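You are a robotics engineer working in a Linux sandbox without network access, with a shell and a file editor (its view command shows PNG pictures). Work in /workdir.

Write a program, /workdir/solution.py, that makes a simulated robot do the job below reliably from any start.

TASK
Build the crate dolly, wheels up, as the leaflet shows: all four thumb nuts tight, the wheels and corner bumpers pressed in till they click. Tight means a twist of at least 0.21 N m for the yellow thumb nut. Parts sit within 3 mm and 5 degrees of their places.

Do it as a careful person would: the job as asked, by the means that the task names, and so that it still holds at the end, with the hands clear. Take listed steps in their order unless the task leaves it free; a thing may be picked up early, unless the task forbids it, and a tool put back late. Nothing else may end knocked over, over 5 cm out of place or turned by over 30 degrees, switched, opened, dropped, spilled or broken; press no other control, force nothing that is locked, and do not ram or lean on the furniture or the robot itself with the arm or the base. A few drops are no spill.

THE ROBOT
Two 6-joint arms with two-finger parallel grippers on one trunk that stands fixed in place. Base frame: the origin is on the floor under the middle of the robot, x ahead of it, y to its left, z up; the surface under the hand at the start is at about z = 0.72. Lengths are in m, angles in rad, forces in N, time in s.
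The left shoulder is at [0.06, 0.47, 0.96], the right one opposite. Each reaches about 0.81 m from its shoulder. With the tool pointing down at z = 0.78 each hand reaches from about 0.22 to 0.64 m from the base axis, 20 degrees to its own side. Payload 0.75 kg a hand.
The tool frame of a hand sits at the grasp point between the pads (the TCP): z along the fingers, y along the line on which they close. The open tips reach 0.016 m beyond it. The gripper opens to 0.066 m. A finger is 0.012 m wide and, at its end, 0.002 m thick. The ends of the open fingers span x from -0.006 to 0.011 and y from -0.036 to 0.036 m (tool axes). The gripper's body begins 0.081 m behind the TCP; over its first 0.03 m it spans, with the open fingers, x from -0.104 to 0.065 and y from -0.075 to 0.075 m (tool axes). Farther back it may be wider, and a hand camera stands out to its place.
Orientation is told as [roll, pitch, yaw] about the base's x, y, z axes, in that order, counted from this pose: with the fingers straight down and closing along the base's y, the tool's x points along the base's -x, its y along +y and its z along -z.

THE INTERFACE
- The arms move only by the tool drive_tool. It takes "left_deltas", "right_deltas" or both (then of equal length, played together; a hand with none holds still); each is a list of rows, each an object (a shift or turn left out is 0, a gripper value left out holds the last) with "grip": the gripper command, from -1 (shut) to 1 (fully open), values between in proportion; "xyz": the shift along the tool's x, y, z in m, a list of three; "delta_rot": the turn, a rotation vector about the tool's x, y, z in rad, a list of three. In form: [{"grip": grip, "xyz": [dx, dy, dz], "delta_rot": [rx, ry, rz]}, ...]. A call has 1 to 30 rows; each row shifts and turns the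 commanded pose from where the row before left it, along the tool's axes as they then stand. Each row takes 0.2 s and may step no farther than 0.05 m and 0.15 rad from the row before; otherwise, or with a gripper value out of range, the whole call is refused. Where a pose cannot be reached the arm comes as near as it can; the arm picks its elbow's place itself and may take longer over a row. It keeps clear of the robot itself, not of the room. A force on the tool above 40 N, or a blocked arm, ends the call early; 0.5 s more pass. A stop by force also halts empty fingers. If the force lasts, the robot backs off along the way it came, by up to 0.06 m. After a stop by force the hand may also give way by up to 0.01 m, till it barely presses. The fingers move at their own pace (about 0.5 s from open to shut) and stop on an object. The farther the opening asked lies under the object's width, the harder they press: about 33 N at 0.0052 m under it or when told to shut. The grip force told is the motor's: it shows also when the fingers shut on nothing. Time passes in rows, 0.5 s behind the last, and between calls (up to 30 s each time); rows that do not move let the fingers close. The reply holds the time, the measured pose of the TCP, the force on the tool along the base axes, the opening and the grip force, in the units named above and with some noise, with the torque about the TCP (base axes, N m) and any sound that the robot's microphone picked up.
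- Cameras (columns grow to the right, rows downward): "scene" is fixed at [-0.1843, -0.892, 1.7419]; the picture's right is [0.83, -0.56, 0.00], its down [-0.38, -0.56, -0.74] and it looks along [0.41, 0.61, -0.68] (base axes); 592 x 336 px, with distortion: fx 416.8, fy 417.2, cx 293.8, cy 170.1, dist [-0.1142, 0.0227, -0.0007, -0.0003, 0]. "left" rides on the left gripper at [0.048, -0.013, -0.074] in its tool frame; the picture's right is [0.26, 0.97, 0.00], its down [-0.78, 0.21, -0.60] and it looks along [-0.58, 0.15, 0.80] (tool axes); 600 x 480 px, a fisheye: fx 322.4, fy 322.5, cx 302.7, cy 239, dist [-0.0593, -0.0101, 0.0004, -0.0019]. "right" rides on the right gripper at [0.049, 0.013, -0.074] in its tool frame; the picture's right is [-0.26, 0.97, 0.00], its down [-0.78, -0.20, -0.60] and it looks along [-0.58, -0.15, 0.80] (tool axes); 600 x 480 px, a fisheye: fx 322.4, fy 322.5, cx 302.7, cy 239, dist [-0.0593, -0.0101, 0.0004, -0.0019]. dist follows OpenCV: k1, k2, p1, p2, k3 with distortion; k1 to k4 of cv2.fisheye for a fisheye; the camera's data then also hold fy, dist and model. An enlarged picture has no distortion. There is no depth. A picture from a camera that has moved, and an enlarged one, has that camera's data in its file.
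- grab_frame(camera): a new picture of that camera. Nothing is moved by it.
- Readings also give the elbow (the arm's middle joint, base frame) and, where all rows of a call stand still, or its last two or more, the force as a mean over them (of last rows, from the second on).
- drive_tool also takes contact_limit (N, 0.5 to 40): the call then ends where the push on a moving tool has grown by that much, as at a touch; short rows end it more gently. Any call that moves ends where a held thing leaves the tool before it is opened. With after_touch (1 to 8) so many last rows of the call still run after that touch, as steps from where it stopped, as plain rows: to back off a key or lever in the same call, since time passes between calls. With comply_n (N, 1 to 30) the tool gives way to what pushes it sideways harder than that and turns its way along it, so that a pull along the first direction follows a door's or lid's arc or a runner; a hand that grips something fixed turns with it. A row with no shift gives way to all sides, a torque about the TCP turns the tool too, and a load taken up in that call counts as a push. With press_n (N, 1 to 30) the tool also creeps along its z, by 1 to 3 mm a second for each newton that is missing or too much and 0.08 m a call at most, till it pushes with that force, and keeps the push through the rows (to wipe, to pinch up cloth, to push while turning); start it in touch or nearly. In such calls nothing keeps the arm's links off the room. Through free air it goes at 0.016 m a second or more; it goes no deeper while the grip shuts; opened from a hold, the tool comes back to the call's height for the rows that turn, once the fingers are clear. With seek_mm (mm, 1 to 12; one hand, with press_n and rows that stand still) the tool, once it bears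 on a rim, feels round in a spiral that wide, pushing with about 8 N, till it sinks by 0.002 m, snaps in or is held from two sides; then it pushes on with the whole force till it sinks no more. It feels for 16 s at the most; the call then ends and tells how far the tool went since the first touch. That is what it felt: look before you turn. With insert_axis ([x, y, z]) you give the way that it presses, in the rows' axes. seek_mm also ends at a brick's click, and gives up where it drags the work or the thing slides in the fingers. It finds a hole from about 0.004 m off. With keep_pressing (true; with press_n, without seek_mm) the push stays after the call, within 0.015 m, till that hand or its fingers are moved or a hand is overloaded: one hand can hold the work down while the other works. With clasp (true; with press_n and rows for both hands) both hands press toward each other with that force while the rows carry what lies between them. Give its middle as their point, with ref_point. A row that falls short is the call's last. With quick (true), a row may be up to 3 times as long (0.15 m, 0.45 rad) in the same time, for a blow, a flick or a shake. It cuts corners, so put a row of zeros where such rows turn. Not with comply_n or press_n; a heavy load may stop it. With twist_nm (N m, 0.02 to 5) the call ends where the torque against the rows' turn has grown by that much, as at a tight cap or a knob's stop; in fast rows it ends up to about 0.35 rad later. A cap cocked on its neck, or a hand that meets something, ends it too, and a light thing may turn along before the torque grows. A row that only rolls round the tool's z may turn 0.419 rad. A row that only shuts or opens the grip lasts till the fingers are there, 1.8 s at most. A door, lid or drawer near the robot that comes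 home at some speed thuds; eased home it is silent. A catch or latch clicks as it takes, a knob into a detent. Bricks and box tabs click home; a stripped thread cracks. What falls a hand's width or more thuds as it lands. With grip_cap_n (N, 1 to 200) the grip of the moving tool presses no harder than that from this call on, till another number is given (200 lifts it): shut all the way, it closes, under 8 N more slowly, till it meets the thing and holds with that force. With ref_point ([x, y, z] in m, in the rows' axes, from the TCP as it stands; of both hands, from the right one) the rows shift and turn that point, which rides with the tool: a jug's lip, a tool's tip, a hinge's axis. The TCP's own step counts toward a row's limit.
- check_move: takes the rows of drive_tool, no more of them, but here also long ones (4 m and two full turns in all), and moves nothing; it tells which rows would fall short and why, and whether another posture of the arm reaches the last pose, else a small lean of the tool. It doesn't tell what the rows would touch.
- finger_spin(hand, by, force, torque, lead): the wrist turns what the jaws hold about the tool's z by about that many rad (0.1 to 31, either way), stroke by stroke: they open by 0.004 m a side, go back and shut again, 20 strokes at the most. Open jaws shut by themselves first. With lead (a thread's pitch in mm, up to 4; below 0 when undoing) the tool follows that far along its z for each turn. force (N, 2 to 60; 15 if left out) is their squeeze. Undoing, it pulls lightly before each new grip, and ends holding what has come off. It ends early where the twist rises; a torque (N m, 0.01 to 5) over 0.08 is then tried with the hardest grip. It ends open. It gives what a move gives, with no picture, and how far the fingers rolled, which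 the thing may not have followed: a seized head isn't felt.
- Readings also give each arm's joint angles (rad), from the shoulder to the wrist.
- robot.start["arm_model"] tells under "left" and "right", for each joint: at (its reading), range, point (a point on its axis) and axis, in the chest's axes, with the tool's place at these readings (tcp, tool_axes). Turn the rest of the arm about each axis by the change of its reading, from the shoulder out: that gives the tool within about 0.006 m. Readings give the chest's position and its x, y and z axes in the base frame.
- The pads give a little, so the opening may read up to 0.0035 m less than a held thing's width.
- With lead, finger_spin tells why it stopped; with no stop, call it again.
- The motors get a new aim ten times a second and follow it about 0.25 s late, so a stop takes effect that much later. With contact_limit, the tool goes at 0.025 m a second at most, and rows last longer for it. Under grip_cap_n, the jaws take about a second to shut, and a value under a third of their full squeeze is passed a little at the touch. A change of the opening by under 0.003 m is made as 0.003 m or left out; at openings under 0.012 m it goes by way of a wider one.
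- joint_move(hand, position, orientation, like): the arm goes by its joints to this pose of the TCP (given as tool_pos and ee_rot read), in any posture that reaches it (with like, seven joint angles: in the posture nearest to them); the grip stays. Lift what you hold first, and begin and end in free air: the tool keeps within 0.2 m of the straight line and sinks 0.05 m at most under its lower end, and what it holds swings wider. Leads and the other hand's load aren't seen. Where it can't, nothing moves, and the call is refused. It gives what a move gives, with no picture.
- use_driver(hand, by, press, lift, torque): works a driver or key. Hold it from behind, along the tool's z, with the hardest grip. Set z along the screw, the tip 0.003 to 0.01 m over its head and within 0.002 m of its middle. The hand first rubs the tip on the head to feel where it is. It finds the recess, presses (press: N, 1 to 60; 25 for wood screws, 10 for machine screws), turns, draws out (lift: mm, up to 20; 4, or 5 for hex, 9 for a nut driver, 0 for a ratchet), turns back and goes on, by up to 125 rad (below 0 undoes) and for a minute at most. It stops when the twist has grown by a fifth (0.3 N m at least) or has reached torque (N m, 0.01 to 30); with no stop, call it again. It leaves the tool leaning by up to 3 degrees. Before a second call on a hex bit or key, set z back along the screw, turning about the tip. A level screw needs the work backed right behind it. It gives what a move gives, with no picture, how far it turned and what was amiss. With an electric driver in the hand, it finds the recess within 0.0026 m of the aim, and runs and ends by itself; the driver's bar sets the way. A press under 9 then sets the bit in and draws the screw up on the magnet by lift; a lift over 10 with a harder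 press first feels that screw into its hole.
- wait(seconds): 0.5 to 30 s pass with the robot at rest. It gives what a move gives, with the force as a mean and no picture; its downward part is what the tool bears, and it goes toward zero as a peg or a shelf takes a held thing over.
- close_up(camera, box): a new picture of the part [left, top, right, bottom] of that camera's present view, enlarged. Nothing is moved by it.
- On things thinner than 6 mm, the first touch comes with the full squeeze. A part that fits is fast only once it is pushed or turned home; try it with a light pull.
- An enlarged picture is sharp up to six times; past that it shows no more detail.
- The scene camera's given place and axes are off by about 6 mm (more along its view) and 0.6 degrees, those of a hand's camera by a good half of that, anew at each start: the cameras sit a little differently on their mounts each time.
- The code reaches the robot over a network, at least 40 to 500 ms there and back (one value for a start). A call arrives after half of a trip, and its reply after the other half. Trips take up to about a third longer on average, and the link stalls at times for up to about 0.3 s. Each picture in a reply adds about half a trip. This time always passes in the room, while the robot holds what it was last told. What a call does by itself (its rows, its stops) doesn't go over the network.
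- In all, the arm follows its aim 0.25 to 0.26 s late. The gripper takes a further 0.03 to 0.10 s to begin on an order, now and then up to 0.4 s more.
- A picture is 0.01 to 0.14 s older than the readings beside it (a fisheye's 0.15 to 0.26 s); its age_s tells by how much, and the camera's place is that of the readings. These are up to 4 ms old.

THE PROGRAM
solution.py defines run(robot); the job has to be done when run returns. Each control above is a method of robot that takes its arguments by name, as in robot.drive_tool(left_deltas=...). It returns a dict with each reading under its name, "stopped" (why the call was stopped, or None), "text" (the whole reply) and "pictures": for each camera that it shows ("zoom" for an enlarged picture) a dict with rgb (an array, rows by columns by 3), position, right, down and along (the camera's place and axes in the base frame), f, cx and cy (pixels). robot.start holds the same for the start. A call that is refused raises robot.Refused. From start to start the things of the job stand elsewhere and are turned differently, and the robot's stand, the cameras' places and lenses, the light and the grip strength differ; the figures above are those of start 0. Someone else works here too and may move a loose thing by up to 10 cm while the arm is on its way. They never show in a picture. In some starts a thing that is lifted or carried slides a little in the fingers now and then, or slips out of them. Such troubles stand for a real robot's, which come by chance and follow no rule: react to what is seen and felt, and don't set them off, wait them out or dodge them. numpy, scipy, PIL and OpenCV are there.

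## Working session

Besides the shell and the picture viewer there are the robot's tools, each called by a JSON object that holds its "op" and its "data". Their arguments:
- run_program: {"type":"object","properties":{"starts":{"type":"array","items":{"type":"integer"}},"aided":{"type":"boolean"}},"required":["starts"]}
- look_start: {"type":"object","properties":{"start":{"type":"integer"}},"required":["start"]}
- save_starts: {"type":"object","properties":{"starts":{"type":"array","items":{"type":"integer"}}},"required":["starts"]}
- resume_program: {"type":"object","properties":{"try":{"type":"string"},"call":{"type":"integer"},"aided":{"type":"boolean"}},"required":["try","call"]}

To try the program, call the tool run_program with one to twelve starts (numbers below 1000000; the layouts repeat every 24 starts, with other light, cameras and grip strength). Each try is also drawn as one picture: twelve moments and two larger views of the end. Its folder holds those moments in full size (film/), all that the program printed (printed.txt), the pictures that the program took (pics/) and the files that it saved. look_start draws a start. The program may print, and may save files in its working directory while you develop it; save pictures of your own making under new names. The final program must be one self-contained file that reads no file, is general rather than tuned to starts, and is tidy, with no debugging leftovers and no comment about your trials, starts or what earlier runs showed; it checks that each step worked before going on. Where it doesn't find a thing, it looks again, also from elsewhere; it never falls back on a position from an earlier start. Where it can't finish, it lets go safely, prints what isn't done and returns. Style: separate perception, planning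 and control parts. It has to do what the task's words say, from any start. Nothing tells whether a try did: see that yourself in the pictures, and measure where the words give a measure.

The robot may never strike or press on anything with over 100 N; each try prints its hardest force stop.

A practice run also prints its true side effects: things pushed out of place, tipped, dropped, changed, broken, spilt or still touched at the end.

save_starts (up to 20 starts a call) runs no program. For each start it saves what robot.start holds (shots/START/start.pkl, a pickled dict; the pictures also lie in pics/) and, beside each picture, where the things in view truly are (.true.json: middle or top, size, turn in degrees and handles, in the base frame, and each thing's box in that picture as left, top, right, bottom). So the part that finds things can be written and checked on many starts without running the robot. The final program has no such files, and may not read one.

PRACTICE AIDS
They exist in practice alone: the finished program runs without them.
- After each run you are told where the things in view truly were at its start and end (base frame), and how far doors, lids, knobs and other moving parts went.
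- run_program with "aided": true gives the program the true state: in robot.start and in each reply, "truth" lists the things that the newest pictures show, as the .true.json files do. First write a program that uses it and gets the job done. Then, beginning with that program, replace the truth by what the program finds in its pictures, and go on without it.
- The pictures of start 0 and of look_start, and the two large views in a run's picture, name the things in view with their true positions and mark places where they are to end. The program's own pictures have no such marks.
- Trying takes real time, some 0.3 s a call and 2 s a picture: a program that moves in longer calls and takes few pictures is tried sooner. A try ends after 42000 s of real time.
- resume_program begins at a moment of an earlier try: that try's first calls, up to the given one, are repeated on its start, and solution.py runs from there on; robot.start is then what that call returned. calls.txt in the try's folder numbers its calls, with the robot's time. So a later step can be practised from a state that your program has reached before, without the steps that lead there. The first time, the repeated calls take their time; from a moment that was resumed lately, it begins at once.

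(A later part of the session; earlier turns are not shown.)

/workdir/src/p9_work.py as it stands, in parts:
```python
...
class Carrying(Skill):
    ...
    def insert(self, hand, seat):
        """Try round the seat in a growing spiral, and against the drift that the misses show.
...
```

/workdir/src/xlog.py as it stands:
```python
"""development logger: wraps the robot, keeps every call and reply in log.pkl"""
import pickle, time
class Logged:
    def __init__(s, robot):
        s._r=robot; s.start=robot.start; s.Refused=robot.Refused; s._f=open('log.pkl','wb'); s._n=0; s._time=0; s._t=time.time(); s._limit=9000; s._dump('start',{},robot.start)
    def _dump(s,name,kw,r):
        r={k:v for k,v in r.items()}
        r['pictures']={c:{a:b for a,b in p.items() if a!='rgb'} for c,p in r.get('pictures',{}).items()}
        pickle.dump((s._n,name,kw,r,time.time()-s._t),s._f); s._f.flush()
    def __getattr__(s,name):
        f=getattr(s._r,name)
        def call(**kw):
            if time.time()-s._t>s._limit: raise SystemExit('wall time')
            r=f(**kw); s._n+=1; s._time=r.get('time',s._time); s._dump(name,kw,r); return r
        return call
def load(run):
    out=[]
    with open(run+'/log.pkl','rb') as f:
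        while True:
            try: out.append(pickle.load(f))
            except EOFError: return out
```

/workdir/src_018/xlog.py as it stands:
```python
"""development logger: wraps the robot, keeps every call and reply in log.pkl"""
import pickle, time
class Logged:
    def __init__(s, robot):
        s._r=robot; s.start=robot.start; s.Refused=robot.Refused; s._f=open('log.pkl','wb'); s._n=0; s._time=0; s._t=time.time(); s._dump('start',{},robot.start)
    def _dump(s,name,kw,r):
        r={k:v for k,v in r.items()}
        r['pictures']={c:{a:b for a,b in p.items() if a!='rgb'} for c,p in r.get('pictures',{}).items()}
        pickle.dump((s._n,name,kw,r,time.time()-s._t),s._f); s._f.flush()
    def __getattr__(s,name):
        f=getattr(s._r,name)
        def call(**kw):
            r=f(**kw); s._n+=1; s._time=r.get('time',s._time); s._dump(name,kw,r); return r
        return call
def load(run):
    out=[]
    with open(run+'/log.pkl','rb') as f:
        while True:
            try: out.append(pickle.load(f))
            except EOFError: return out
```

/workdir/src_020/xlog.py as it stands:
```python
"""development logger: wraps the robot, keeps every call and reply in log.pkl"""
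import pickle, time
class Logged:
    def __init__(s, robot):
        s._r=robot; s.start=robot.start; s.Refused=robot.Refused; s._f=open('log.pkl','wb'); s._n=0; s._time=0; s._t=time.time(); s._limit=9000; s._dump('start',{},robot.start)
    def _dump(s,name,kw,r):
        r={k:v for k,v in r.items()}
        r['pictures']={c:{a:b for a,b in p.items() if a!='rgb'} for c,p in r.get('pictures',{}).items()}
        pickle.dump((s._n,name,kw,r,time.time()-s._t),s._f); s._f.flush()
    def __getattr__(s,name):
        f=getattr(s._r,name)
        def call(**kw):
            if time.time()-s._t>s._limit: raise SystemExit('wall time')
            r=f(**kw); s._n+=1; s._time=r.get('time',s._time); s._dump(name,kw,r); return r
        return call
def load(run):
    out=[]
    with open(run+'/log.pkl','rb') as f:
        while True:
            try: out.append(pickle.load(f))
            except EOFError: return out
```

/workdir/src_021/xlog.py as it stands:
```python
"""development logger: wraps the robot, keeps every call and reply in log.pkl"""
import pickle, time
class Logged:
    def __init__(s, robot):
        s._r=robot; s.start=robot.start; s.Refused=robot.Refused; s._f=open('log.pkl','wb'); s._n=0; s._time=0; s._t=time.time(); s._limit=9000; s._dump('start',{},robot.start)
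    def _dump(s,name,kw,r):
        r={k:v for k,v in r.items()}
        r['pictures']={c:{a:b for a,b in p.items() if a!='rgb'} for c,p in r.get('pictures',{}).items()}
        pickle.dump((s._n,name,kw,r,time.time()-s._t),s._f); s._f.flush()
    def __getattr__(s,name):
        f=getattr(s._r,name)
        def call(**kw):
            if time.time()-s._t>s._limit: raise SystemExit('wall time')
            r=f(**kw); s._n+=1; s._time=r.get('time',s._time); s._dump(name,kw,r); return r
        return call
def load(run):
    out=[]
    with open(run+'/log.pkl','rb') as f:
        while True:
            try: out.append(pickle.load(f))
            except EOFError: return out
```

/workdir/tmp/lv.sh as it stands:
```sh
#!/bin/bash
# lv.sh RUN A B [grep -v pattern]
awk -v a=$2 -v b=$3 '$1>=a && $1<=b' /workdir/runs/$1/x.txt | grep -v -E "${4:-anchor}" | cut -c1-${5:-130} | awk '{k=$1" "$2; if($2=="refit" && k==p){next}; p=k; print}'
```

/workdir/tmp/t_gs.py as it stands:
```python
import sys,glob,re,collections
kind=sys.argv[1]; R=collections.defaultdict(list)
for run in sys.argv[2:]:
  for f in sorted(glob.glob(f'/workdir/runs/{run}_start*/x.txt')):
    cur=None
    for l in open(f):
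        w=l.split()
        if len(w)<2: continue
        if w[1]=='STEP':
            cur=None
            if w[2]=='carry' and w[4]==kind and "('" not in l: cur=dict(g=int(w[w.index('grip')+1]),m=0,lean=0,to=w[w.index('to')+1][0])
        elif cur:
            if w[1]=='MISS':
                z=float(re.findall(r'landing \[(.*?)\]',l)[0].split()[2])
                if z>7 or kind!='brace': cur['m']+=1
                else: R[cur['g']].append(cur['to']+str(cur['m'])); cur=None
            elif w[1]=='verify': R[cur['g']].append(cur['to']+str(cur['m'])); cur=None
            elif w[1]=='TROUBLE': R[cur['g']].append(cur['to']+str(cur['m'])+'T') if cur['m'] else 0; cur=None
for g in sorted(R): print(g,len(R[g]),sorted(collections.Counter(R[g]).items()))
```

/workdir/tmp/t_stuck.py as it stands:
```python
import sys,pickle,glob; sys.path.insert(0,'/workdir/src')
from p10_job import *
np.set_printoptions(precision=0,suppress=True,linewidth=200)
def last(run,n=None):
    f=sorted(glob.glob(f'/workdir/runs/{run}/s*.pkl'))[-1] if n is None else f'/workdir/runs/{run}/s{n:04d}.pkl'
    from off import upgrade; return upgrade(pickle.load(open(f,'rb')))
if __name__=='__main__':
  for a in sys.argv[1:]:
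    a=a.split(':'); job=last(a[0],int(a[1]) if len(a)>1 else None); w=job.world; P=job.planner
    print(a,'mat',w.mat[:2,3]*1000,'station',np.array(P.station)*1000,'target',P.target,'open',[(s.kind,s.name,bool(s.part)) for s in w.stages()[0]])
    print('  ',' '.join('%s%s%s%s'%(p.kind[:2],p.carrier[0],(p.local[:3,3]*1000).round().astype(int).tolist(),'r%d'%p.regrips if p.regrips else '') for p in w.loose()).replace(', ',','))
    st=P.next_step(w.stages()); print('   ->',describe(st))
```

```bash
cd /workdir/tmp; cat > t_gs2.py <<'E'
import sys,glob,re,collections
R=collections.defaultdict(list)
for run in sys.argv[1:]:
  for f in sorted(glob.glob(f'/workdir/runs/{run}_start*/x.txt')):
    cur=None
    for l in open(f):
        w=l.split()
        if len(w)<2: continue
        if w[1]=='STEP':
            cur=None
            if w[2]=='carry' and w[4]=='brace': cur=dict(g=int(w[w.index('grip')+1]),s=0)
        elif cur:
            if w[1]=='gripped': cur['s']=1; cur['F']=w[3]
            elif w[1]=='refit' and cur['s']==1:
                t=[float(x) for x in re.findall(r'\[(.*?)\]',l)[0].split()]; R[cur['g']].append('%d/%s'%((t[3]**2+t[4]**2)**.5,cur['F'][:2])); cur['s']=2
            elif w[1] in('SWUNG','STOP'): print(f[14:25],cur['g'],l[:100].strip())
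for g in sorted(R): print(g,' '.join(R[g]))
E
python3 t_gs2.py 018 019 020 021 022 023; ./lv.sh 023_start78 303 440 'anchor|refit' 150 | tail -90
```

```text
020_start12 2 61 STOP ['stopped in row 3 (left hand): it sank and bears again, or is held from two sides; the comm
020_start14 3 212 STOP ['stopped in row 3 (right hand): it sank and bears again, or is held from two sides; the co
020_start16 6 133 STOP ['stopped in row 3 (right hand): it sank and bears again, or is held from two sides; the co
020_start22 0 58 STOP ['stopped in row 3 (right hand): it sank and bears again, or is held from two sides; the com
021_start53 7 175 STOP ['stopped in row 3 (right hand): it sank and bears again, or is held from two sides; the co
021_start57 9 81 STOP ['stopped in row 2 (right hand): the held thing left the tool; the commanded pose is now the
021_start58 0 146 STOP ['stopped in row 3 (right hand): it sank and bears again, or is held from two sides; the co
021_start59 9 109 STOP ['stopped in row 3 (right hand): it sank and bears again, or is held from two sides; the co
022_start61 2 49 STOP ['stopped in row 4 (right hand): the held thing left the tool; the commanded pose is now the
022_start70 2 163 STOP ['stopped in row 9 (right hand): the held thing left the tool; the commanded pose is now th
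0 3/33 2/31 0/32 7/32 0/32 7/33 3/26 2/25 0/32 6/23 10/29 1/33 15/32 2/28 13/28 3/32 1/30 10/30 2/32 1/32 13/32 3/31 5/32 1/25 2/26 4/32 10/32 9/32 1/26 7/28 2/33 14/32 3/33 1/32 8/31
1 8/33 3/33 3/33 4/32 3/30 3/33 2/33 4/33 2/29 2/30 5/33 2/33 7/28 17/27 1/33
2 8/32 10/33 10/33 4/33 2/32 15/33 12/33 4/28 10/25 14/31 7/32 9/32 6/30 4/30 6/30 5/32 1/33 4/33 1/32 8/30 7/30 6/28 11/30 4/33 3/33 12/25 8/33 12/31 8/31 16/30 7/33 6/32 11/32 5/33
3 5/31 14/33 2/32 6/26 5/30 3/33 1/26 10/30 4/29 13/33 17/33 10/28 4/25 8/32 1/32 15/33 7/33 14/33
4 10/32 10/29 5/30 5/33 16/33
5 2/33 9/33 11/26 4/32
6 6/33 8/33 12/32 30/28 10/33 10/32
7 12/33 8/26 61/25 8/33
8 0/32 3/32 7/26
9 8/32 24/32 11/24 12/30 2/33 0/33 24/32 12/31 4/32 8/26 5/32 4/26 6/33 4/31
303   verify nut far right [1.  7.3 5.8]
303 CHECKPOINT t=495 cpu=43
303 STEP fasten right nut far right cost 0.0
304 go right 24 [ 474.8 -202.   828.9] lean 4 q [  5.4   6.7  13.4   0.3  12.5 -27.4] miss [ 0.3  0.3 -0.9  0.1  0.9  0.4]
306 go left 18 [292.   49.4 814.6] lean 5 q [-11.1   6.   15.4   0.7   9.4 -11.5] miss [ 0.1  0.6  0.3 -0.1 -0.4  5.2]
312   steadied 11.30 [0.1 0.1 5.4]
313   verify nut far right [0.4 8.1 1.3]
315   verify nut far right [0.2 8.3 0.6]
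318   on nut 28.90 [-0.4 -0.3  0.7 -0.6 -0.4 -3.4]
319   free 2.70 [ -0.8  -3.5   1.4  -5.9  10.5 -12.2] [-3.  -2.5  2.2] 0.09
323   verify nut far right [0.2 7.5 8.2]
327   on nut 28.10 [ 0.4  0.1 -0.9  1.4  0.9 -1.8]
328   free 2.70 [ -1.1  -3.4   0.5  -4.5  11.  -10.8] [-0.8 -0.2  4.5] 0.07
332   verify nut far right [0.2 6.7 3.9]
336   on nut 28.60 [-0.3  0.   0.5  0.6 -1.7  1.7]
337   free 2.70 [  1.2  -2.1   1.4  -3.    4.5 -16.6] [-4.9 -2.6  0.1] 0.11
341   verify nut far right [0.2 5.8 2.3]
344   on nut 28.90 [ 0.6  0.1  0.2  1.  -3.2  0.1]
345   free 2.70 [ 1.4 -1.3  1.2 -0.2  2.6 -8.8] [-0.8  0.6  5. ] 0.09
349   verify nut far right [0.3 4.9 0.4]
353   on nut 28.60 [ 1.1 -0.2  0.7  0.3 -4.1 -3.4]
354   free 2.70 [-0.  -2.8  2.  -3.3  0.2 -6.9] [-1.2 -0.4  2.4] 0.04
359   verify nut far right [0.2 3.5 2.8]
363   on nut 28.10 [ 1.6  0.5  0.4  4.1 -5.8  1.7]
364   free 2.70 [  0.   -2.3   1.2  -2.1  -0.9 -13.2] [-7.4 -4.7  0.7] 0.07
368   verify nut far right [0.2 2.6 7.3]
371   on nut 28.90 [-0.3 -0.4  0.   0.6 -1.9 -1.7]
372   free -0.82 [ 0.6  1.7  2.2  3.4 -1.7 -9.2] [-2.4 -0.9  7.1] 0.03
373   turn -0.74 lag 6 twist 0.05 [-0.7 -1.1  6.8] 28.60 [0.9 1.6 2.2]
374   turn -0.44 lag -1 twist -0.00 [3.4 0.9 7.7] 28.60 [1.4 1.2 2.2]
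375   turn -0.14 lag 8 twist 0.01 [-4.2 -3.   5.5] 28.60 [2.1 0.5 2.2]
376   turn 0.16 lag 10 twist 0.02 [-4.4 -1.9  6.5] 28.60 [ 2.7 -0.3  2.5]
377   turn 0.46 lag 5 twist -0.02 [-6.2 -4.2  4.6] 28.60 [ 2.8 -1.   2.7]
378   turn 0.76 lag 5 twist 0.03 [-1.2 -0.7  5.2] 28.60 [ 3.  -1.8  2.7]
379   turn 1.06 lag 5 twist 0.06 [0.1 0.8 5.2] 28.60 [ 2.8 -2.7  2.7]
380   turn 1.36 lag 7 twist 0.08 [-4.  -1.8  3.4] 28.60 [ 2.7 -3.2  2.7]
381   turn 1.66 lag -2 twist 0.01 [-5.  -2.7  3.3] 28.60 [ 2.3 -3.2  3.1]
382   turn 1.96 lag 5 twist 0.09 [-2.1 -1.7  1.9] 28.60 [ 1.9 -3.1  3.1]
383   turn 2.26 lag 7 twist 0.09 [-0.1  0.6  3. ] 28.60 [ 1.2 -3.1  3.2]
384   turn 2.56 lag 9 twist 0.14 [-1.2 -1.1  2.5] 28.40 [ 1.1 -1.7  3.2]
385   turn 2.70 lag 25 twist 0.26 [1.7 0.6 3.8] 28.40 [ 0.9 -1.6  3.4]
389   verify nut far right [0.2 1.4 3.3]
392   on nut 28.90 [-0.2  0.   0.1  3.6 -5.3  3.3]
393   turn -2.62 lag 14 twist 0.11 [-2.3 -1.9  8.1] 28.60 [-1.2  0.2 -0. ]
394   turn -2.54 lag 26 twist 0.22 [-1.8 -3.4  6.5] 28.10 [-2.3  0.5  0.4]
395   turn -2.46 lag 30 twist 0.26 [-1.  -1.4  6.8] 28.10 [-2.7  0.8  0.6]
396   turn -2.38 lag 34 twist 0.32 [-1.6 -2.1  4.8] 28.10 [-2.7  1.4  0.7]
397   turn -2.30 lag 43 twist 0.35 [-1.  -2.6  4.1] 28.10 [-2.9  1.9  0.7]
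398   turn -2.22 lag 45 twist 0.40 [-6.9 -5.4  2.2] 28.10 [-3.2  2.1  0.9]
399   turn -2.14 lag 37 twist 0.38 [-2.7 -4.7  3.8] 28.40 [-4.   3.2  1. ]
400   turn -2.06 lag 18 twist 0.25 [-0.1 -3.6  2.7] 28.10 [-4.8  4.7  1.1]
401   turn -1.98 lag 23 twist 0.20 [ 5.4 -0.6  4.1] 27.50 [-5.8  5.9  1.2]
402   turn -1.90 lag 36 twist 0.37 [-4.  -6.1  0.8] 27.30 [-6.4  7.1  1.4]
403   turn -1.82 lag 20 twist 0.19 [ 5.  -1.1  3.7] 27.00 [-7.2  8.2  1.2]
404   turn -1.74 lag 26 twist 0.20 [ 4.  -4.1  3.3] 26.70 [-7.6  9.4  1.5]
405   turn -1.66 lag 6 twist 0.04 [ 2.3 -3.5  2. ] 25.10 [-7.7 10.9  1.4]
406   turn -1.58 lag 8 twist 0.10 [-1.4 -6.4  2.1] 24.30 [-8.1 11.7  1.2]
407 STOP ['stopped in row 4 (right hand): the held thing left the tool; the commanded pose is now the measured one']
409   helper 11.10 [-1.1  2.   1. ] [ 5.3  3.5 -1.8  9.2 -6.3 12.9]
411 TROUBLE stopped in row 4 (right hand): the held thing left the tool; the commanded pose is now the measured one 
411 CHECKPOINT t=668 cpu=47
411 STEP fasten right nut far right cost 1.0
412 go left 19 [305.  500.  955.7] lean 0 q [ 1.1 -3.2 22.7 -0.4 11.8  1.7] miss [ 4.9  3.5  1.4 12.7 -3.4 -1.7]
413 go right 16 [ 479.  -199.5  822.9] lean 3 q [  5.5   6.9  13.3   0.2  12.2 -27.4] miss [ 0.5  0.1 -1.7  1.5  1.7 -0.9]
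414 go left 18 [293.2  49.4 813. ] lean 6 q [-11.2   5.9  15.3   0.8   9.4 -11.9] miss [ 2.6  6.5 -6.2 16.1  0.3 -3.2]
424   steadied 11.30 [-3.6  6.2  8.3]
425   verify nut far right [0.2 0.7 4.5]
427   verify nut far right [0.2 0.9 2.8]
432   on nut 28.90 [ 1.   0.7  1.4  1.9 -0.4  4.2]
433   turn -2.62 lag 27 twist 0.28 [3.6 1.1 7. ] 28.90 [0.8 0.9 1.5]
434   turn -2.54 lag 24 twist 0.34 [-5.5 -3.8  6.2] 28.90 [-0.1  1.   1.8]
435   turn -2.46 lag 23 twist 0.27 [-4.3 -3.2  5.2] 28.60 [0.3 0.9 1.8]
436   turn -2.38 lag 8 twist 0.14 [5.2 2.  4.9] 28.40 [-0.1  1.   2.2]
437   turn -2.30 lag 27 twist 0.27 [ 0.2 -1.4  5.7] 28.10 [0.6 1.  2.1]
438   turn -2.22 lag 34 twist 0.37 [ 0.5 -1.3  6.8] 28.10 [0.7 1.2 2.2]
```

```bash
cd /workdir/tmp; cat t_tw.py; python3 t_tw.py 023 | cut -c1-190
```

```text
import sys,glob,re,pickle
from t_stuck import *
for d in sorted(glob.glob(f'/workdir/runs/{sys.argv[1]}_start*')):
    L=[l.split() for l in open(d+'/x.txt')]
    cur=None
    def flush(n):
        if not cur: return
        def yaw(c):
            try: job=pickle.load(open(d+'/s%04d.pkl'%c,'rb'))
            except Exception: return np.zeros(3)
            loc=inverse(job.world.mat)@job.world.deck; return np.r_[loc[:2,3]*1000,turn_vector(loc)[2]/DEG]
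        a,b=yaw(cur['n']),yaw(n)
        tw=cur['tw']; free=np.median([t for t in tw if t<.12]) if any(t<.12 for t in tw) else 0
        print(d[-2:],cur['name'],'calls',n-cur['n'],'st',a[:2].round(),'yaw %.0f->%.0f'%(a[2],b[2]),'free %.2f'%free,' '.join('%.2f'%t for t in tw if t>.15), cur.get('tr',''))
    for l in L:
        if len(l)>1 and l[1]=='CHECKPOINT': flush(int(l[0])); cur=None
        if len(l)>4 and l[1]=='STEP' and l[2]=='fasten' and l[4]=='nut': cur=dict(n=int(l[0]),name=' '.join([l[3][0],l[5],l[6]]),tw=[])
        if cur and len(l)>6 and l[1]=='turn': cur['tw'].append(float(l[6]))
        if cur and l[1]=='TROUBLE': cur['tr']=' '.join(l[1:12])
72 l near left calls 107 st [40. -0.] yaw -0->0 free 0.05 0.21 0.24 0.35 0.39 0.30 0.40 0.48 
72 r near right calls 106 st [42.  1.] yaw -0->-0 free 0.03 0.41 0.32 0.36 0.42 0.62 
72 l far left calls 108 st [-48.  21.] yaw 1->1 free 0.04 0.22 0.30 0.34 0.17 0.32 0.35 0.44 0.49 
72 r far right calls 97 st [-45.  23.] yaw 0->2 free 0.07 0.26 0.30 0.21 0.36 0.39 0.47 0.50 
73 r far right calls 132 st [-93. -22.] yaw 1->2 free 0.06 0.22 0.22 0.23 0.31 0.28 0.30 0.41 0.49 
73 r far left calls 116 st [-88. -22.] yaw 2->2 free 0.04 0.18 0.33 0.28 0.34 0.46 0.47 
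73 r near right calls 114 st [-83. -14.] yaw 1->3 free 0.06 0.22 0.29 0.31 0.22 0.25 0.34 0.21 0.21 0.32 0.55 
73 l near left calls 128 st [-77. -11.] yaw 2->3 free 0.04 0.23 0.26 0.31 0.39 0.44 0.52 
74 l near left calls 124 st [41.  1.] yaw 0->-0 free 0.04 0.16 0.36 0.39 0.44 0.32 0.31 0.47 
74 r near right calls 120 st [44.  1.] yaw -1->0 free 0.03 0.29 0.40 0.38 0.40 0.42 
74 r far right calls 92 st [-48.  26.] yaw -0->1 free 0.04 0.16 0.20 0.44 0.48 
74 l far left calls 97 st [-41.  28.] yaw 1->1 free 0.04 0.20 0.24 0.33 0.37 0.26 0.41 0.50 
75 r far right calls 120 st [-95. -23.] yaw -0->-1 free 0.03 0.26 0.16 0.25 0.18 0.33 0.40 0.48 
75 l far left calls 101 st [-95. -28.] yaw -1->-1 free 0.06 0.21 0.25 0.40 0.43 0.20 0.35 0.50 
75 l near left calls 98 st [-96. -26.] yaw -1->-1 free 0.02 0.31 0.34 0.36 0.42 0.17 0.42 
75 r near right calls 114 st [ 41. -10.] yaw 0->0 free 0.04 0.25 0.32 0.39 0.52 
76 r near right calls 113 st [39. -1.] yaw -0->-0 free 0.03 0.42 0.47 
76 l near left calls 102 st [40. -1.] yaw -0->1 free 0.05 0.21 0.27 0.33 0.26 0.22 0.33 0.43 0.44 
76 r far right calls 106 st [-49.  -6.] yaw -0->2 free 0.04 0.20 0.26 0.28 0.26 0.32 0.36 0.46 0.49 
76 l far left calls 114 st [-45.  -3.] yaw 2->3 free 0.05 0.17 0.38 0.49 
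77 l far left calls 106 st [-92.  22.] yaw -1->-1 free 0.04 0.30 0.37 0.39 0.20 0.42 0.46 
77 r near right calls 111 st [-91.  22.] yaw -1->1 free 0.05 0.21 0.18 0.31 0.36 0.39 0.46 0.58 
77 l near left calls 105 st [-85.  23.] yaw -0->-0 free 0.04 0.17 0.38 0.47 0.55 
77 r far right calls 109 st [-92. -56.] yaw 0->1 free 0.04 0.21 0.18 0.31 0.33 0.39 0.47 0.47 
78 r far right calls 108 st [-92.  -9.] yaw 2->2 free 0.04 0.26 0.22 0.26 0.32 0.35 0.40 0.38 0.25 0.20 0.37 0.19 0.20 TROUBLE stopped in row 4 (right hand): the held thing left
78 r far right calls 32 st [-87.  -7.] yaw 2->5 free 0.00 0.28 0.34 0.27 0.27 0.37 
78 r near right calls 117 st [-83.  -4.] yaw 5->5 free 0.01 0.22 0.21 0.29 0.26 0.29 0.46 0.55 
78 r near left calls 110 st [-79.  -6.] yaw 6->1 free 0.01 0.35 0.29 0.35 0.40 0.32 0.33 0.38 0.24 0.18 0.18 0.42 
78 r far left calls 94 st [-94. -10.] yaw 1->-1 free 0.07 0.21 0.18 0.20 0.44 0.51 
79 l far left calls 108 st [-90.   2.] yaw 2->3 free 0.06 0.31 0.35 0.41 0.45 0.43 
79 r near right calls 108 st [-88.   4.] yaw 3->4 free 0.04 0.19 0.25 0.30 0.44 0.48 
79 l near left calls 98 st [-87.   6.] yaw 4->4 free 0.05 0.19 0.39 0.48 0.47 
79 r far right calls 109 st [-70. -52.] yaw 0->1 free 0.04 0.17 0.26 0.32 0.41 0.47 
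80 r far right calls 97 st [-92. -32.] yaw 0->3 free 0.06 0.20 0.27 0.33 0.38 0.41 0.47 
80 l near left calls 120 st [-86. -29.] yaw 3->3 free 0.04 0.20 0.27 0.31 0.34 0.19 0.49 
80 r near right calls 116 st [-84. -29.] yaw 4->6 free 0.07 0.17 0.16 0.36 0.29 0.36 0.44 0.47 
80 l far left calls 105 st [-93.  54.] yaw 1->-1 free 0.05 0.21 TROUBLE the arm cannot go there
80 r far left calls 26 st [-94. -56.] yaw 0->0 free 0.00 0.24 0.18 0.44 0.41 
81 r near right calls 116 st [39.  0.] yaw 0->0 free 0.05 0.16 0.17 0.33 0.21 0.46 0.47 
81 l near left calls 108 st [41. -2.] yaw -0->-1 free 0.04 0.19 0.23 0.21 0.25 0.32 0.42 0.44 
81 r far right calls 90 st [-70.   3.] yaw 0->2 free 0.08 0.34 0.36 0.40 0.45 0.60 
81 l far left calls 111 st [-61.   8.] yaw 2->2 free 0.04 0.17 0.37 0.33 0.47 0.53 
82 r near left calls 112 st [-91.  23.] yaw 0->-4 free 0.04 0.17 0.24 0.30 0.25 0.38 0.45 0.43 
82 r far right calls 90 st [-95.  24.] yaw -4->-3 free 0.04 0.18 0.22 0.30 0.31 0.38 0.42 0.52 
82 r near right calls 110 st [-93.  24.] yaw -3->-3 free 0.03 0.34 0.34 0.47 0.54 
82 r far left calls 91 st [-97. -54.] yaw 1->0 free 0.07 0.24 0.33 0.39 0.46 0.47 
83 r near right calls 117 st [40. -1.] yaw 0->-0 free 0.03 0.27 0.20 0.36 0.31 0.39 0.47 0.27 0.23 0.31 TROUBLE stopped in row 2 (right hand): the held thing left
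83 r near right calls 27 st [40. -2.] yaw -0->0 free 0.00 0.23 0.38 0.53 
83 l near left calls 104 st [41. -4.] yaw -0->1 free 0.05 0.40 0.46 0.54 
83 r far right calls 108 st [-52.  44.] yaw 0->-1 free 0.03 0.24 0.25 0.24 0.32 0.43 0.42 
83 l far left calls 107 st [-49.  41.] yaw -1->-3 free 0.04 0.24 0.16 0.48 0.48 
```

```bash
cd /workdir/tmp; ./lv.sh 023_start80 920 935 'anchor|refit' 150;  ./lv.sh 023_start80 1015 1032 'anchor|refit' 300; grep STEP ../runs/023_start80/x.txt | awk '$1>1020 && $1<1150' | cut -c1-120; echo; ./lv.sh 023_start78 935 972 'anchor' 150; echo;  ./lv.sh 023_start79 1235 1275 'anchor' 150
```

```text
922   verify nut far left [0.2 8.2 5.1]
922 CHECKPOINT t=1430 cpu=85
922 STEP fasten left nut far left cost 1.2
924 go left 45 [467.4  51.  828.7] lean 3 q [ -7.9  11.    5.1  -0.3  15.8 -27. ] miss [-0.7  0.3  0.9  2.5 -0.3  1. ]
925 go right 13 [ 294.5 -213.5  814.6] lean 6 q [ 8.9  2.6 21.5 -1.3  6.8 10.1] miss [ 2.7 -0.7  0.8  0.4 -2.4 -7. ]
932   steadied 11.20 [ 0.8 -0.1  7.6]
933   verify nut far left [0.3 8.2 4. ]
935   verify nut far left [0.2 8.4 7.1]
1015   turn 1.28 lag 8 twist 0.05 [ 14.4 -15.   -2. ] 28.90 [ 0.1 -0.3  1.9]
1016   turn 1.58 lag 1 twist 0.05 [-6.6  6.7 -6.3] 28.90 [ 0.2 -0.2  1.4]
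1017   turn 1.88 lag 4 twist 0.07 [-3.   3.4 -4.6] 28.90 [ 0.8 -0.8  1.3]
1018   turn 2.18 lag 2 twist 0.03 [-6.3  5.2 -6.6] 28.90 [ 0.8 -0.4  1.4]
1019   turn 2.48 lag 6 twist 0.07 [ 2.2 -2.3 -5. ] 28.60 [ 0.7 -0.3  1.5]
1020   turn 2.70 lag 22 twist 0.21 [-8.2  7.6 -6. ] 28.60 [0.5 0.3 1.5]
1023   verify nut far left [0.1 1.2 8.7]
1024 STOP ['left hand out of reach, approached as far as the arm can: row 1 (row 1: joint 2 at its end (1 is at the shoulder); short by 0.004 m and 0.0 rad)']
1025   helper 11.20 [-0.6  1.1  4.5] [  3.6  -1.3   0.9  -2.4  -1.  -29.8]
1027 TROUBLE the arm cannot go there 
1027 CHECKPOINT t=1603 cpu=90
1027 STEP Shift(station=(-0.094, -0.055), pitch=8)
1029 go left 29 [305.  500.  955.7] lean 0 q [ 1.3 -3.  22.5 -0.  12.   1.3] miss [-0.9 -2.5 -0.7 -8.2  4.3  5.5]
1030 go right 13 [ 305.  -500.   955.7] lean 0 q [-1.1 -2.9 22.5 -0.2 12.  -0.6] miss [ 0.4 -1.1  2.3  1.3 -7.2 -1.5]
1032 go left 15 [307.1 159.6 814.9] lean 6 q [-9.3  3.6 19.5  1.   7.8 -9.8] miss [ 0.4 -1.2 -2.9  0.3 -0.7 -1.5]
1027 STEP Shift(station=(-0.094, -0.055), pitch=8)
1056 STEP fasten right nut far left cost 1.4
1082 STEP carry right wheel [  14.9 -328.3   24.9] grip 0 cost 0.0 to far right
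1109 STEP fasten right wheel far right cost 0.0
1118 STEP carry left wheel [ 17.3 385.3  20.3] grip 10 cost 7.1 to far left
1145 STEP fasten right wheel far left cost 1.0

935 CHECKPOINT t=1510 cpu=82
935 STEP carry left wheel [105.5 328.7  24.7] grip 0 cost 2.5 to far left
937 go right 13 [ 305.  -500.   955.7] lean 0 q [-1.3 -3.1 22.6 -0.  12.4 -1.6] miss [ 0.7 -1.3  2.  -1.3 -0.2 -3.8]
938 go left 17 [596.5 208.5 822.4] lean 15 q [-5.   8.3 10.7  0.9  9.7 -5.2] miss [ 2.4  1.8 -5.2 16.   4.6 -0.1]
940   refit wheel 0.60 108 [ 0.  -0.3  0.   0.8  0.   4.3]
942   refit wheel 0.66 132 [-0.1  0.   0.1  4.7  0.2  1.6]
947   at grip [-0.1  0.  -0.7  1.5 -1.1 -0.2]
948   gripped 18.90 28.20
950 go left 17 [484.9  12.8 855.8] lean 30 q [-7.   8.8  9.4 -5.2 10.4 11. ] miss [ 2.5  1.2 -2.2 -0.5  6.3  0.6]
952   refit wheel 0.71 77 [ 0.1  0.1 -0.1 -6.4  0.  -1.1]
954   refit wheel 0.67 77 [0.  0.  0.  0.4 1.4 1.3]
960   lined up [-0.1  0.7  0.   1.5  1.2 -0.4]
961   lower 28.50 lag 2.43 [ 2.4 -1.7  3.7]
962   lower 20.63 lag 3.11 [ 1.9 -1.6  3.6]
963   lower 12.75 lag 2.28 [ 2.7 -1.7  2.8]
964   lower 4.87 lag 2.41 [-0.1  0.4  3.4]
965   lower -3.00 lag 3.83 [ 1.6 -1.2  4. ]
966   refit wheel 0.53 79 [  0.    0.4   0.2   5.7  -0.8 -12.6]
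966   down [ 0.7  0.8 18.9] [ 1.6 -1.2  4. ]
968 STOP ['stopped in row 8 (left hand): the force on the tool passed its limit at 40 N (the readings are from after the stop); the commanded pose is 
969 TROUBLE stopped in row 8 (left hand): the force on the tool passed its limit at 40 N (the readings are from after the stop); the commanded pose is
969 CHECKPOINT t=1567 cpu=84
969 STEP fasten left wheel far left cost 1.5
971 go left 15 [487.5   2.3 845. ] lean 16 q [-8.6  9.8  7.3  0.4 11.4 -3. ] miss [-0.8 -1.   2.4 -3.3  0.4 -0.4]
972   refit wheel 0.72 141 [ 0.1 -0.1 -0.3 -1.3  1.2  0.2]
972   verify wheel far left [ 0.1 -0.3  1.3]

1235 CHECKPOINT t=2121 cpu=106
1235 STEP carry right wheel [ 142.3 -326.1   19.8] grip 28 cost 10.7 to near right
1237 go left 16 [305.  500.  955.7] lean 0 q [ 1.4 -3.1 22.6 -0.6 12.1  1.4] miss [ 1.7  0.3  1.4  2.  -7.3  0. ]
1238 go right 17 [ 640.5 -304.1  801. ] lean 45 q [  0.6   9.7  11.1   8.8  10.4 -17.3] miss [-0.6  0.1  4.8  4.5 -4.  -2.9]
1241   refit wheel 0.60 199 [ 1.7  3.4 -0.3  5.3 13.5 12.1]
1243   refit wheel 0.56 224 [-0.  -3.4  0.   4.4 17.8 -0.4]
1247   at grip [-0.6 -0.  -1.1  0.9  4.6 -1.2]
1248   gripped 48.60 33.40
1249 TROUBLE the wheel cannot be put there as it is held 
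1249 CHECKPOINT t=2146 cpu=107
1251 go right 34 [ 637.1 -302.5  802.5] lean 45 q [ 5.2  9.8 10.8 -9.3 10.8 17.5] miss [ -0.9  -4.5   4.3  -4.9  -0.  -12.1]
1253   refit wheel 0.59 169 [ -0.2  -0.    0.9  -9.  -12.7   0.3]
1259   refit wheel 0.61 211 [-1.6 -0.5 -0.2 -7.1  2.5 -0.1]
1259 CHECKPOINT t=2166 cpu=107
1259 STEP carry right wheel [ 139.2 -330.7   18.8] grip 29 cost 10.7 to near right
1262 go right 35 [ 637.5 -309.4  799.7] lean 50 q [  0.3   9.8  11.2   9.8  10.7 -18.3] miss [-4.3  1.5  1.4 11.7  7.9 -1.5]
1264   refit wheel 0.59 207 [ 0.2  4.5  0.2  6.2 12.8 -3.5]
1266   refit wheel 0.58 204 [ 0.1 -4.4  0.4  2.8 15.9  0.7]
1270   at grip [-0.2 -0.   1.   6.3  1.9 -5.5]
1271   gripped 48.50 32.40
1273 go right 21 [ 360.  -163.5  841.4] lean 41 q [ 11.    4.3  19.7 -10.1   8.9 -14.8] miss [  0.8  -0.2   6.5  -1.5  -7.8 -11.4]
```

```bash
cd /workdir; cat src/p2_kin.py src/p4_belief.py
```

```text
from p0_base import *
# ======================================================================
# Kinematics of one arm
# ======================================================================

DOWN = np.diag([-1.0, 1.0, -1.0])


def about_y(angle):
    c, s = math.cos(angle), math.sin(angle)
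    return np.array([[c, 0, s], [0, 1, 0], [-s, 0, c]])


def about_z(angle):
    c, s = math.cos(angle), math.sin(angle)
    return np.array([[c, -s, 0], [s, c, 0], [0, 0, 1]])


class Chain:
    """Waist, shoulder, elbow and a three-joint wrist."""

    UPPER, FORE, HAND, CRANK = 0.3059, 0.3000, 0.1997, 0.1974
    LOW = np.array([-3.0, -1.75, 0.25, -3.0, 0.2, -3.0])
    HIGH = np.array([3.0, 1.22, 3.0, 3.0, 2.17, 3.0])

    def __init__(self, shoulder):
        self.shoulder = np.array(shoulder, float)

    def links(self, q):
        """The tool's pose, and a point on each joint's axis with that axis."""
        waist = about_z(q[0])
        fore = waist @ about_y(q[1] + q[2])
        rolled = fore @ about_z(q[3])
        tool = rolled @ about_y(q[4]) @ about_z(q[5])
        elbow = self.shoulder + self.UPPER * (waist @ about_y(q[1] + self.CRANK))[:, 2]
        wrist = elbow + self.FORE * fore[:, 2]
        points = np.array([self.shoulder, self.shoulder, elbow, wrist, wrist, wrist])
        axes = np.array([EZ, waist[:, 1], waist[:, 1], fore[:, 2], rolled[:, 1], tool[:, 2]])
        return pose(wrist + self.HAND * tool[:, 2], tool), points, axes

    def forward(self, q):
        return self.links(q)[0]

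    def jacobian(self, q):
        tool, points, axes = self.links(q)
        return np.vstack([np.cross(axes, tool[:3, 3] - points).T, axes.T])

    def loads(self, q):
        """Each joint's load from the weight of the arm, as a share of what it bears held out level."""
        tool, points, axes = self.links(q)
        hand = points[3] + 0.1 * tool[:3, 2]
        moments = np.zeros((6, 3))
        moments[1:5] = hand - points[1:5]
        moments[1:3] += 0.8 * ((points[2] + points[3]) / 2 - points[1:3])
        moments[1] += 0.8 * 0.7 * (points[2] - points[1])
        return (np.cross(moments, -EZ) * axes).sum(1) / (1, 1.24, 0.52, 0.1, 0.1, 1)

    def wrist(self, tools):
        return tools[..., :3, 3] - self.HAND * tools[..., :3, 2] - self.shoulder

    def stretch(self, tools):
        """How far the wrist is from the shoulder."""
        return np.linalg.norm(self.wrist(tools), axis=-1)

    def solve(self, tools):
        """The joint angles for a pose or an array of poses, elbow up; out of reach, those of the straight arm."""
        x, y, z = np.moveaxis(self.wrist(tools), -1, 0)
        bend = (x * x + y * y + z * z - self.UPPER ** 2 - self.FORE ** 2) / (2 * self.UPPER * self.FORE)
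        bend = np.arccos(np.clip(bend, -1, 1))
        lift = np.arctan2(np.hypot(x, y), z) - np.arctan2(
            self.FORE * np.sin(bend), self.UPPER + self.FORE * np.cos(bend))
        waist = np.arctan2(y, x)
        c, s, cw, sw = np.cos(lift + bend), np.sin(lift + bend), np.cos(waist), np.sin(waist)
        fore = np.stack([cw * c, sw * c, -s, -sw, cw, 0 * c, cw * s, sw * s, c], -1)
        rest = fore.reshape(*np.shape(x), 3, 3) @ tools[..., :3, :3]
        return np.stack([waist, lift - self.CRANK, bend + self.CRANK,
                         np.arctan2(rest[..., 1, 2], rest[..., 0, 2]),
                         np.arccos(np.clip(rest[..., 2, 2], -1, 1)),
                         np.arctan2(rest[..., 2, 1], -rest[..., 2, 0])], -1)

    def allows(self, q, margin=0.0):
        return np.all((q > self.LOW + margin) & (q < self.HIGH - margin), axis=-1)
from p0_base import *
from p2_kin import *
from p1b_kit import *
from p3_view import *
# ======================================================================
# Perception: where the hands, the mat and the deck truly are
# ======================================================================

class Belief:
    """A Kalman filter over the errors of both arms' readings and the poses of the mat and deck.

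    An arm's error is an offset of each joint, a give in proportion to its load,
    and a small rest that is forgotten as the joint moves on.
    """

    OFFSET = np.array([15, 15, 25, 25, 30, 25]) * 1e-3
    GIVE = np.array([0, 15, 15, 15, 15, 0]) * 1e-3
    REST = np.array([1.5, 1.5, 2, 2.5, 2.5, 2.5]) * 1e-3
    MEMORY = 0.4
    NUDGE = np.array([0.5, 0.5, 0.1, 0.3, 0.5, 2]) * 1e-3
    BLUR = np.array([0.15, 0.15, 0.15, 0.6, 0.6, 0.6]) * 1e-3

    def __init__(self, chains):
        self.chains = chains
        self.slots = {"left": slice(0, 18), "right": slice(18, 36), "mat": slice(36, 42), "deck": slice(42, 48)}
        self.errors = {side: np.zeros((3, 6)) for side in chains}
        self.angles = {}
        self.frames = {}
        self.covariance = np.diag(np.r_[np.tile(np.r_[self.OFFSET, self.GIVE, self.REST], 2), np.zeros(12)] ** 2)

    def weights(self, side, q):
        return np.array([np.ones(6), self.chains[side].loads(q), np.ones(6)])

    def error(self, side, q):
        return (self.errors[side] * self.weights(side, q)).sum(0)

    def true_tool(self, side, q):
        return self.chains[side].forward(q + self.error(side, q))

    def reading_for(self, side, tool):
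        """The joint readings at which the tool truly has this pose."""
        q = self.chains[side].solve(tool)
        return q - self.error(side, q)

    def follow(self, side, q):
        """Forget the rest of the error as far as the arm has moved."""
        kept = np.exp(-np.linalg.norm(q - self.angles.get(side, q)) / self.MEMORY)
        self.angles[side] = q
        rest = np.arange(48)[self.slots[side]][12:]
        self.errors[side][2] *= kept
        self.covariance[rest] *= kept
        self.covariance[:, rest] *= kept
        self.covariance[rest, rest] += (1 - kept ** 2) * self.REST ** 2

    def place(self, name, frame, spread):
        slot = self.slots[name]
        self.frames[name] = frame
        self.covariance[slot] = self.covariance[:, slot] = 0
        self.loosen(name, spread)

    def loosen(self, name, spread):
        slot = self.slots[name]
        self.covariance[slot, slot] += np.diag(np.square(spread))

    def loosen_about(self, name, pivot, angle):
        """The thing may have turned about an upright axis through the pivot."""
        twist = angle * np.r_[np.cross(EZ, self.frames[name][:3, 3] - pivot), EZ]
        self.covariance[self.slots[name], self.slots[name]] += np.outer(twist, twist)

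    def tie(self, name, leader, shares):
        """Make a thing's pose as unsure as that of another, and wrong in the same way."""
        own, other = self.slots[name], self.slots[leader]
        common = np.diag(shares) @ self.covariance[other, other]
        self.covariance[own, own] += common
        self.covariance[own, other] = self.covariance[other, own] = common

    def rates(self, side, name, pivot):
        """How the thing seems to move about the pivot, to the hand's camera, with each unknown."""
        q = self.angles[side]
        _, points, axes = self.chains[side].links(q)
        joints = np.vstack([np.cross(axes, pivot - points).T, axes.T])
        rates = np.zeros((6, 48))
        rates[:, self.slots[side]] = -np.hstack([joints * w for w in self.weights(side, q)])
        if name:
            own = np.eye(6)
            own[:3, 3:] = np.cross(np.eye(3), pivot - self.frames[name][:3, 3]).T
            rates[:, self.slots[name]] = own
        return rates

    def doubted(self, side, name, doubt):
        """The covariance, widened for an arm that has jumped or a deck that has been nudged."""
        extra = np.zeros(48)
        extra[self.slots[side]][12:] = self.REST
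        extra[self.slots["deck"]] = self.NUDGE * (name == "deck")
        return self.covariance + np.diag(np.square(doubt * extra))

    def spread(self, side, name, pivot, doubt=0):
        rates = self.rates(side, name, pivot)
        return rates @ self.doubted(side, name, doubt) @ rates.T + np.diag(self.BLUR ** 2)

    def learn(self, side, name, fit):
        """Take in what a fit tells, with as much doubt as its surprise calls for."""
        def likelihood(doubt):
            prior = self.spread(side, name, fit.pivot, doubt)
            mix = np.eye(6) + fit.information @ prior
            return fit.evidence @ prior @ np.linalg.solve(mix, fit.evidence) - np.linalg.slogdet(mix)[1]

        doubt = max((0, 1, 2, 4, 8), key=lambda d: likelihood(d) - 3 * math.log2(1 + d))
        rates = self.rates(side, name, fit.pivot)
        mix = np.eye(6) + fit.information @ self.spread(side, name, fit.pivot, doubt)
        self.covariance = self.doubted(side, name, doubt)
        gain = self.covariance @ rates.T @ np.linalg.inv(mix)
        step = gain @ fit.evidence
        self.covariance -= gain @ fit.information @ rates @ self.covariance
        self.covariance = (self.covariance + self.covariance.T) / 2
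        for key in self.errors:
            self.errors[key] += step[self.slots[key]].reshape(3, 6)
        for key in self.frames:
            self.frames[key] = twisted(self.frames[key], step[self.slots[key]])
        return doubt
```

```bash
cd /workdir/tmp; python3 - <<'E'
import sys; sys.path.insert(0,'/workdir/src')
from xlog import load
for n,name,kw,rep,t in load('/workdir/runs/023_start78'):
    if 965<=n<=971 and 'left_width' in rep:
        print(n,name,rep['time'],rep['left_tool_pos'],rep['left_width'],rep['left_contact_force'],rep['left_torque'],rep['left_joint angles'],len(kw.get('left_deltas',[])))
        if n==968: print(rep['text'][:600])
E
python3 t_ins.py 023 nut | tail -30 | cut -c1-200; python3 t_gs.py nut 023; python3 t_gs.py fork 023; python3 t_gs.py wheel 023; python3 t_gs.py bumper 022
```

```text
965 drive_tool 1556.8 [0.4801, 0.0048, 0.8147] 0.0189 [1.6, -1.2, 4.0] [0.19, 0.21, -0.17] [0.703, 0.941, 0.0, 0.983, 0.543, 0.942, -1.161] 5
967 drive_tool 1563.8 [0.4799, 0.0047, 0.815] 0.0227 [2.4, -3.2, -4.0] [-0.07, 0.1, 0.04] [0.702, 0.939, 0.0, 0.986, 0.548, 0.941, -1.162] 3
968 drive_tool 1566.1 [0.4729, 0.0072, 0.8275] 0.0329 [6.5, -5.9, 0.5] [0.2, 0.16, -0.15] [0.705, 0.93, 0.0, 0.946, 0.515, 1.033, -1.1] 8
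time: 1566.1
left_tool_pos: [0.4729, 0.0072, 0.8275]
left_ee_rot: [-0.077, -0.516, -1.569]
left_contact_force: [6.5, -5.9, 0.5]
left_torque: [0.2, 0.16, -0.15]
left_width: 0.0329
left_finger_force: 0.0
left_joint angles: [0.705, 0.93, 0.0, 0.946, 0.515, 1.033, -1.1]
left_elbow: [0.27, 0.291, 1.0911]
right_tool_pos: [0.2905, -0.5022, 0.9526]
right_ee_rot: [0.003, 0.054, 0.021]
right_contact_force: [-0.2, -0.3, -0.3]
right_torque: [0.1, -0.02, 0.02]
right_width: 0.0219
right_finger_force: 0.0
right_joint angles: [-0.134, -0.309, 0.0, 2.262, -0.005, 1.244, -0.155]
right_elbow: [0.0259, -0.4649, 1
969 joint_move 1567.1 [0.4738, 0.0078, 0.8287] 0.0329 [-12.8, 9.2, 0.1] [-0.15, -0.12, 0.11] [0.705, 0.93, 0.0, 0.941, 0.504, 1.042, -1.096] 0
970 drive_tool 1568.2 [0.4747, 0.0087, 0.829] 0.0219 [-6.6, 5.6, 0.7] [0.01, -0.23, 0.09] [0.703, 0.93, 0.0, 0.939, 0.506, 1.042, -1.1] 1
971 drive_tool 1572.4 [0.4826, -0.0065, 0.8437] 0.0219 [-8.4, 11.7, 0.2] [-0.13, -0.01, -0.01] [0.859, 0.986, 0.0, 0.723, -0.044, 1.147, 0.298] 17
78 
  254 r g0 c0.0 f r: | l10:6 d(1.2 15.6 4) | l10:6 d(0.8 15.6 3) | l10:6 d(0.7 15.1 3) | l10:6 d(1.7 15.8 5) | d(1.8 8.1 24) 
  443 r g0 c1.1 n r: | l10:6 d(2.5 15.4 3) | d(0.2 7.8 28) 
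  596 l g7 c1.5 n l: | l4:4 d(1.5 8.4 10) 
  768 l g4 c3.4 f l: | l10:5 d(0.6 14.8 22) | l4:4 d(1.1 8.2 5)
79 
  540 l g0 c0.7 f l: | d(0.4 7.8 22) 
  675 r g0 c1.1 n r: | d(0.6 7.5 16) 
  806 l g0 c2.3 n l: | d(0.4 7.8 15) 
  960 r g7 c2.0 f r: | l10:6 d(0.6 14.7 11) | l10:6 d(2.3 15.4 9) | l4:4 d(0.3 7.8 20)
80 
  385 r g0 c0.0 f r: | l10:7 d(2.7 15.9 10) | l10:6 d(1.8 15.9 7) | l10:5 d(0.7 15. 6) | l10:6 d(2.2 15.9 9) | l10:6 d(0.9 15.9 8) | l10:6 d(2. 15.9 10) | l10:6 d(1.5 15.8 5) | d(1.2 8. 10) 
  559 l g1 c1.2 n l: | l10:6 d(1.6 14.7 12) | l4:4 d(0.9 7.7 19) 
  716 r g17 c5.1 n r: | l10:6 d(2. 15.2 7) | d(0.6 7.8 16) 
  895 l g16 c3.3 f l: | d(0.7 7.9 6)
81 
  232 r g0 c1.0 n r: | d(0.1 7.8 24) 
  378 l g1 c1.2 n l: | l4:4 d(2. 8.8 51) 
  543 r g1 c0.1 f r: | l10:6 d(2.7 15.6 10) | l10:6 d(1.5 15.5 7) | l10:6 d(0.8 15.5 4) | l10:5 d(1.7 15.5 7) | l4:4 d(1.5 7.9 19) 
  692 l g7 c0.5 f l: | l4:4 d(0.8 7.9 14)
82 
  274 l g1 c1.3 n l: | l10:6 d(0.2 15.5 7) | l10:6 d(1.7 15.9 4) | l10:6 d(4.8 16.3 17) | l4:4 d(1.3 8.6 21) 
  437 r g8 c1.6 f r: | l10:6 d(0.9 11.1 13) | l4:4 d(0.8 8.9 18) 
  558 r g4 c3.2 n r: | d(0.5 7.6 16) 
  746 r g3 c1.4 f l: | l10:6 d(2. 15.9 19) | l10:6 d(1.4 15.7 21) | d(1.3 8. 7)
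83 
  201 r g0 c1.0 n r: | l10:6 d(1.2 15.7 8) | l10:6 d(1.5 16. 7) | l10:4 d(0.7 15.6 10) | d(1.4 7.7 29) 
  391 l g7 c1.9 n l: | l10:6 d(0.7 15.2 8) | l10:6 d(1.3 15.5 14) | l4:4 d(1.1 7.8 20) 
  568 r g1 c0.1 f r: | l10:6 d(0.9 15.4 4) | l10:6 d(1.5 15.8 10) | d(1.4 8.7 34) 
  715 l g7 c1.0 f l: | l10:5 d(3. 14.4 9) | d(0.7 7. 21)
0 18 [('f0', 4), ('f1', 1), ('f4', 1), ('f7', 1), ('n0', 6), ('n1', 3), ('n3', 2)]
1 13 [('f1', 2), ('f2', 1), ('f4', 3), ('n0', 2), ('n1', 2), ('n2', 1), ('n3', 1), ('n7', 1)]
2 1 [('f3', 1)]
3 1 [('f2', 1)]
4 2 [('f1', 1), ('n0', 1)]
6 1 [('n6', 1)]
7 8 [('f0', 2), ('f1', 2), ('f2', 1), ('n0', 2), ('n2', 1)]
8 1 [('f1', 1)]
10 1 [('f0', 1)]
16 1 [('f0', 1)]
17 1 [('n1', 1)]
0 26 [('f0', 8), ('f1', 1), ('n0', 14), ('n1', 2), ('n2', 1)]
1 11 [('f0', 6), ('n0', 4), ('n2', 1)]
2 6 [('f0', 5), ('f1', 1)]
3 1 [('f0', 1)]
4 1 [('f0', 1)]
7 3 [('f0', 1), ('n0', 1), ('n2', 1)]
0 20 [('f0', 12), ('f1', 1), ('n0', 7)]
10 6 [('f0', 6)]
11 10 [('n0', 10)]
12 3 [('n0', 3)]
28 1 [('n0', 1)]
29 1 [('n0', 1)]
31 3 [('f0', 2), ('n0', 1)]
32 1 [('n0', 1)]
33 1 [('f0', 1)]
37 1 [('f0', 1)]
0 10 [('f0', 5), ('n0', 5)]
1 6 [('f0', 4), ('n0', 2)]
2 2 [('f0', 1), ('n2', 1)]
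3 3 [('f0', 1), ('f2', 1), ('n0', 1)]
4 3 [('f1', 2), ('n1', 1)]
6 2 [('f0', 1), ('n0', 1)]
7 8 [('f0', 3), ('n0', 5)]
8 3 [('n0', 1), ('n1', 1), ('n4T', 1)]
```

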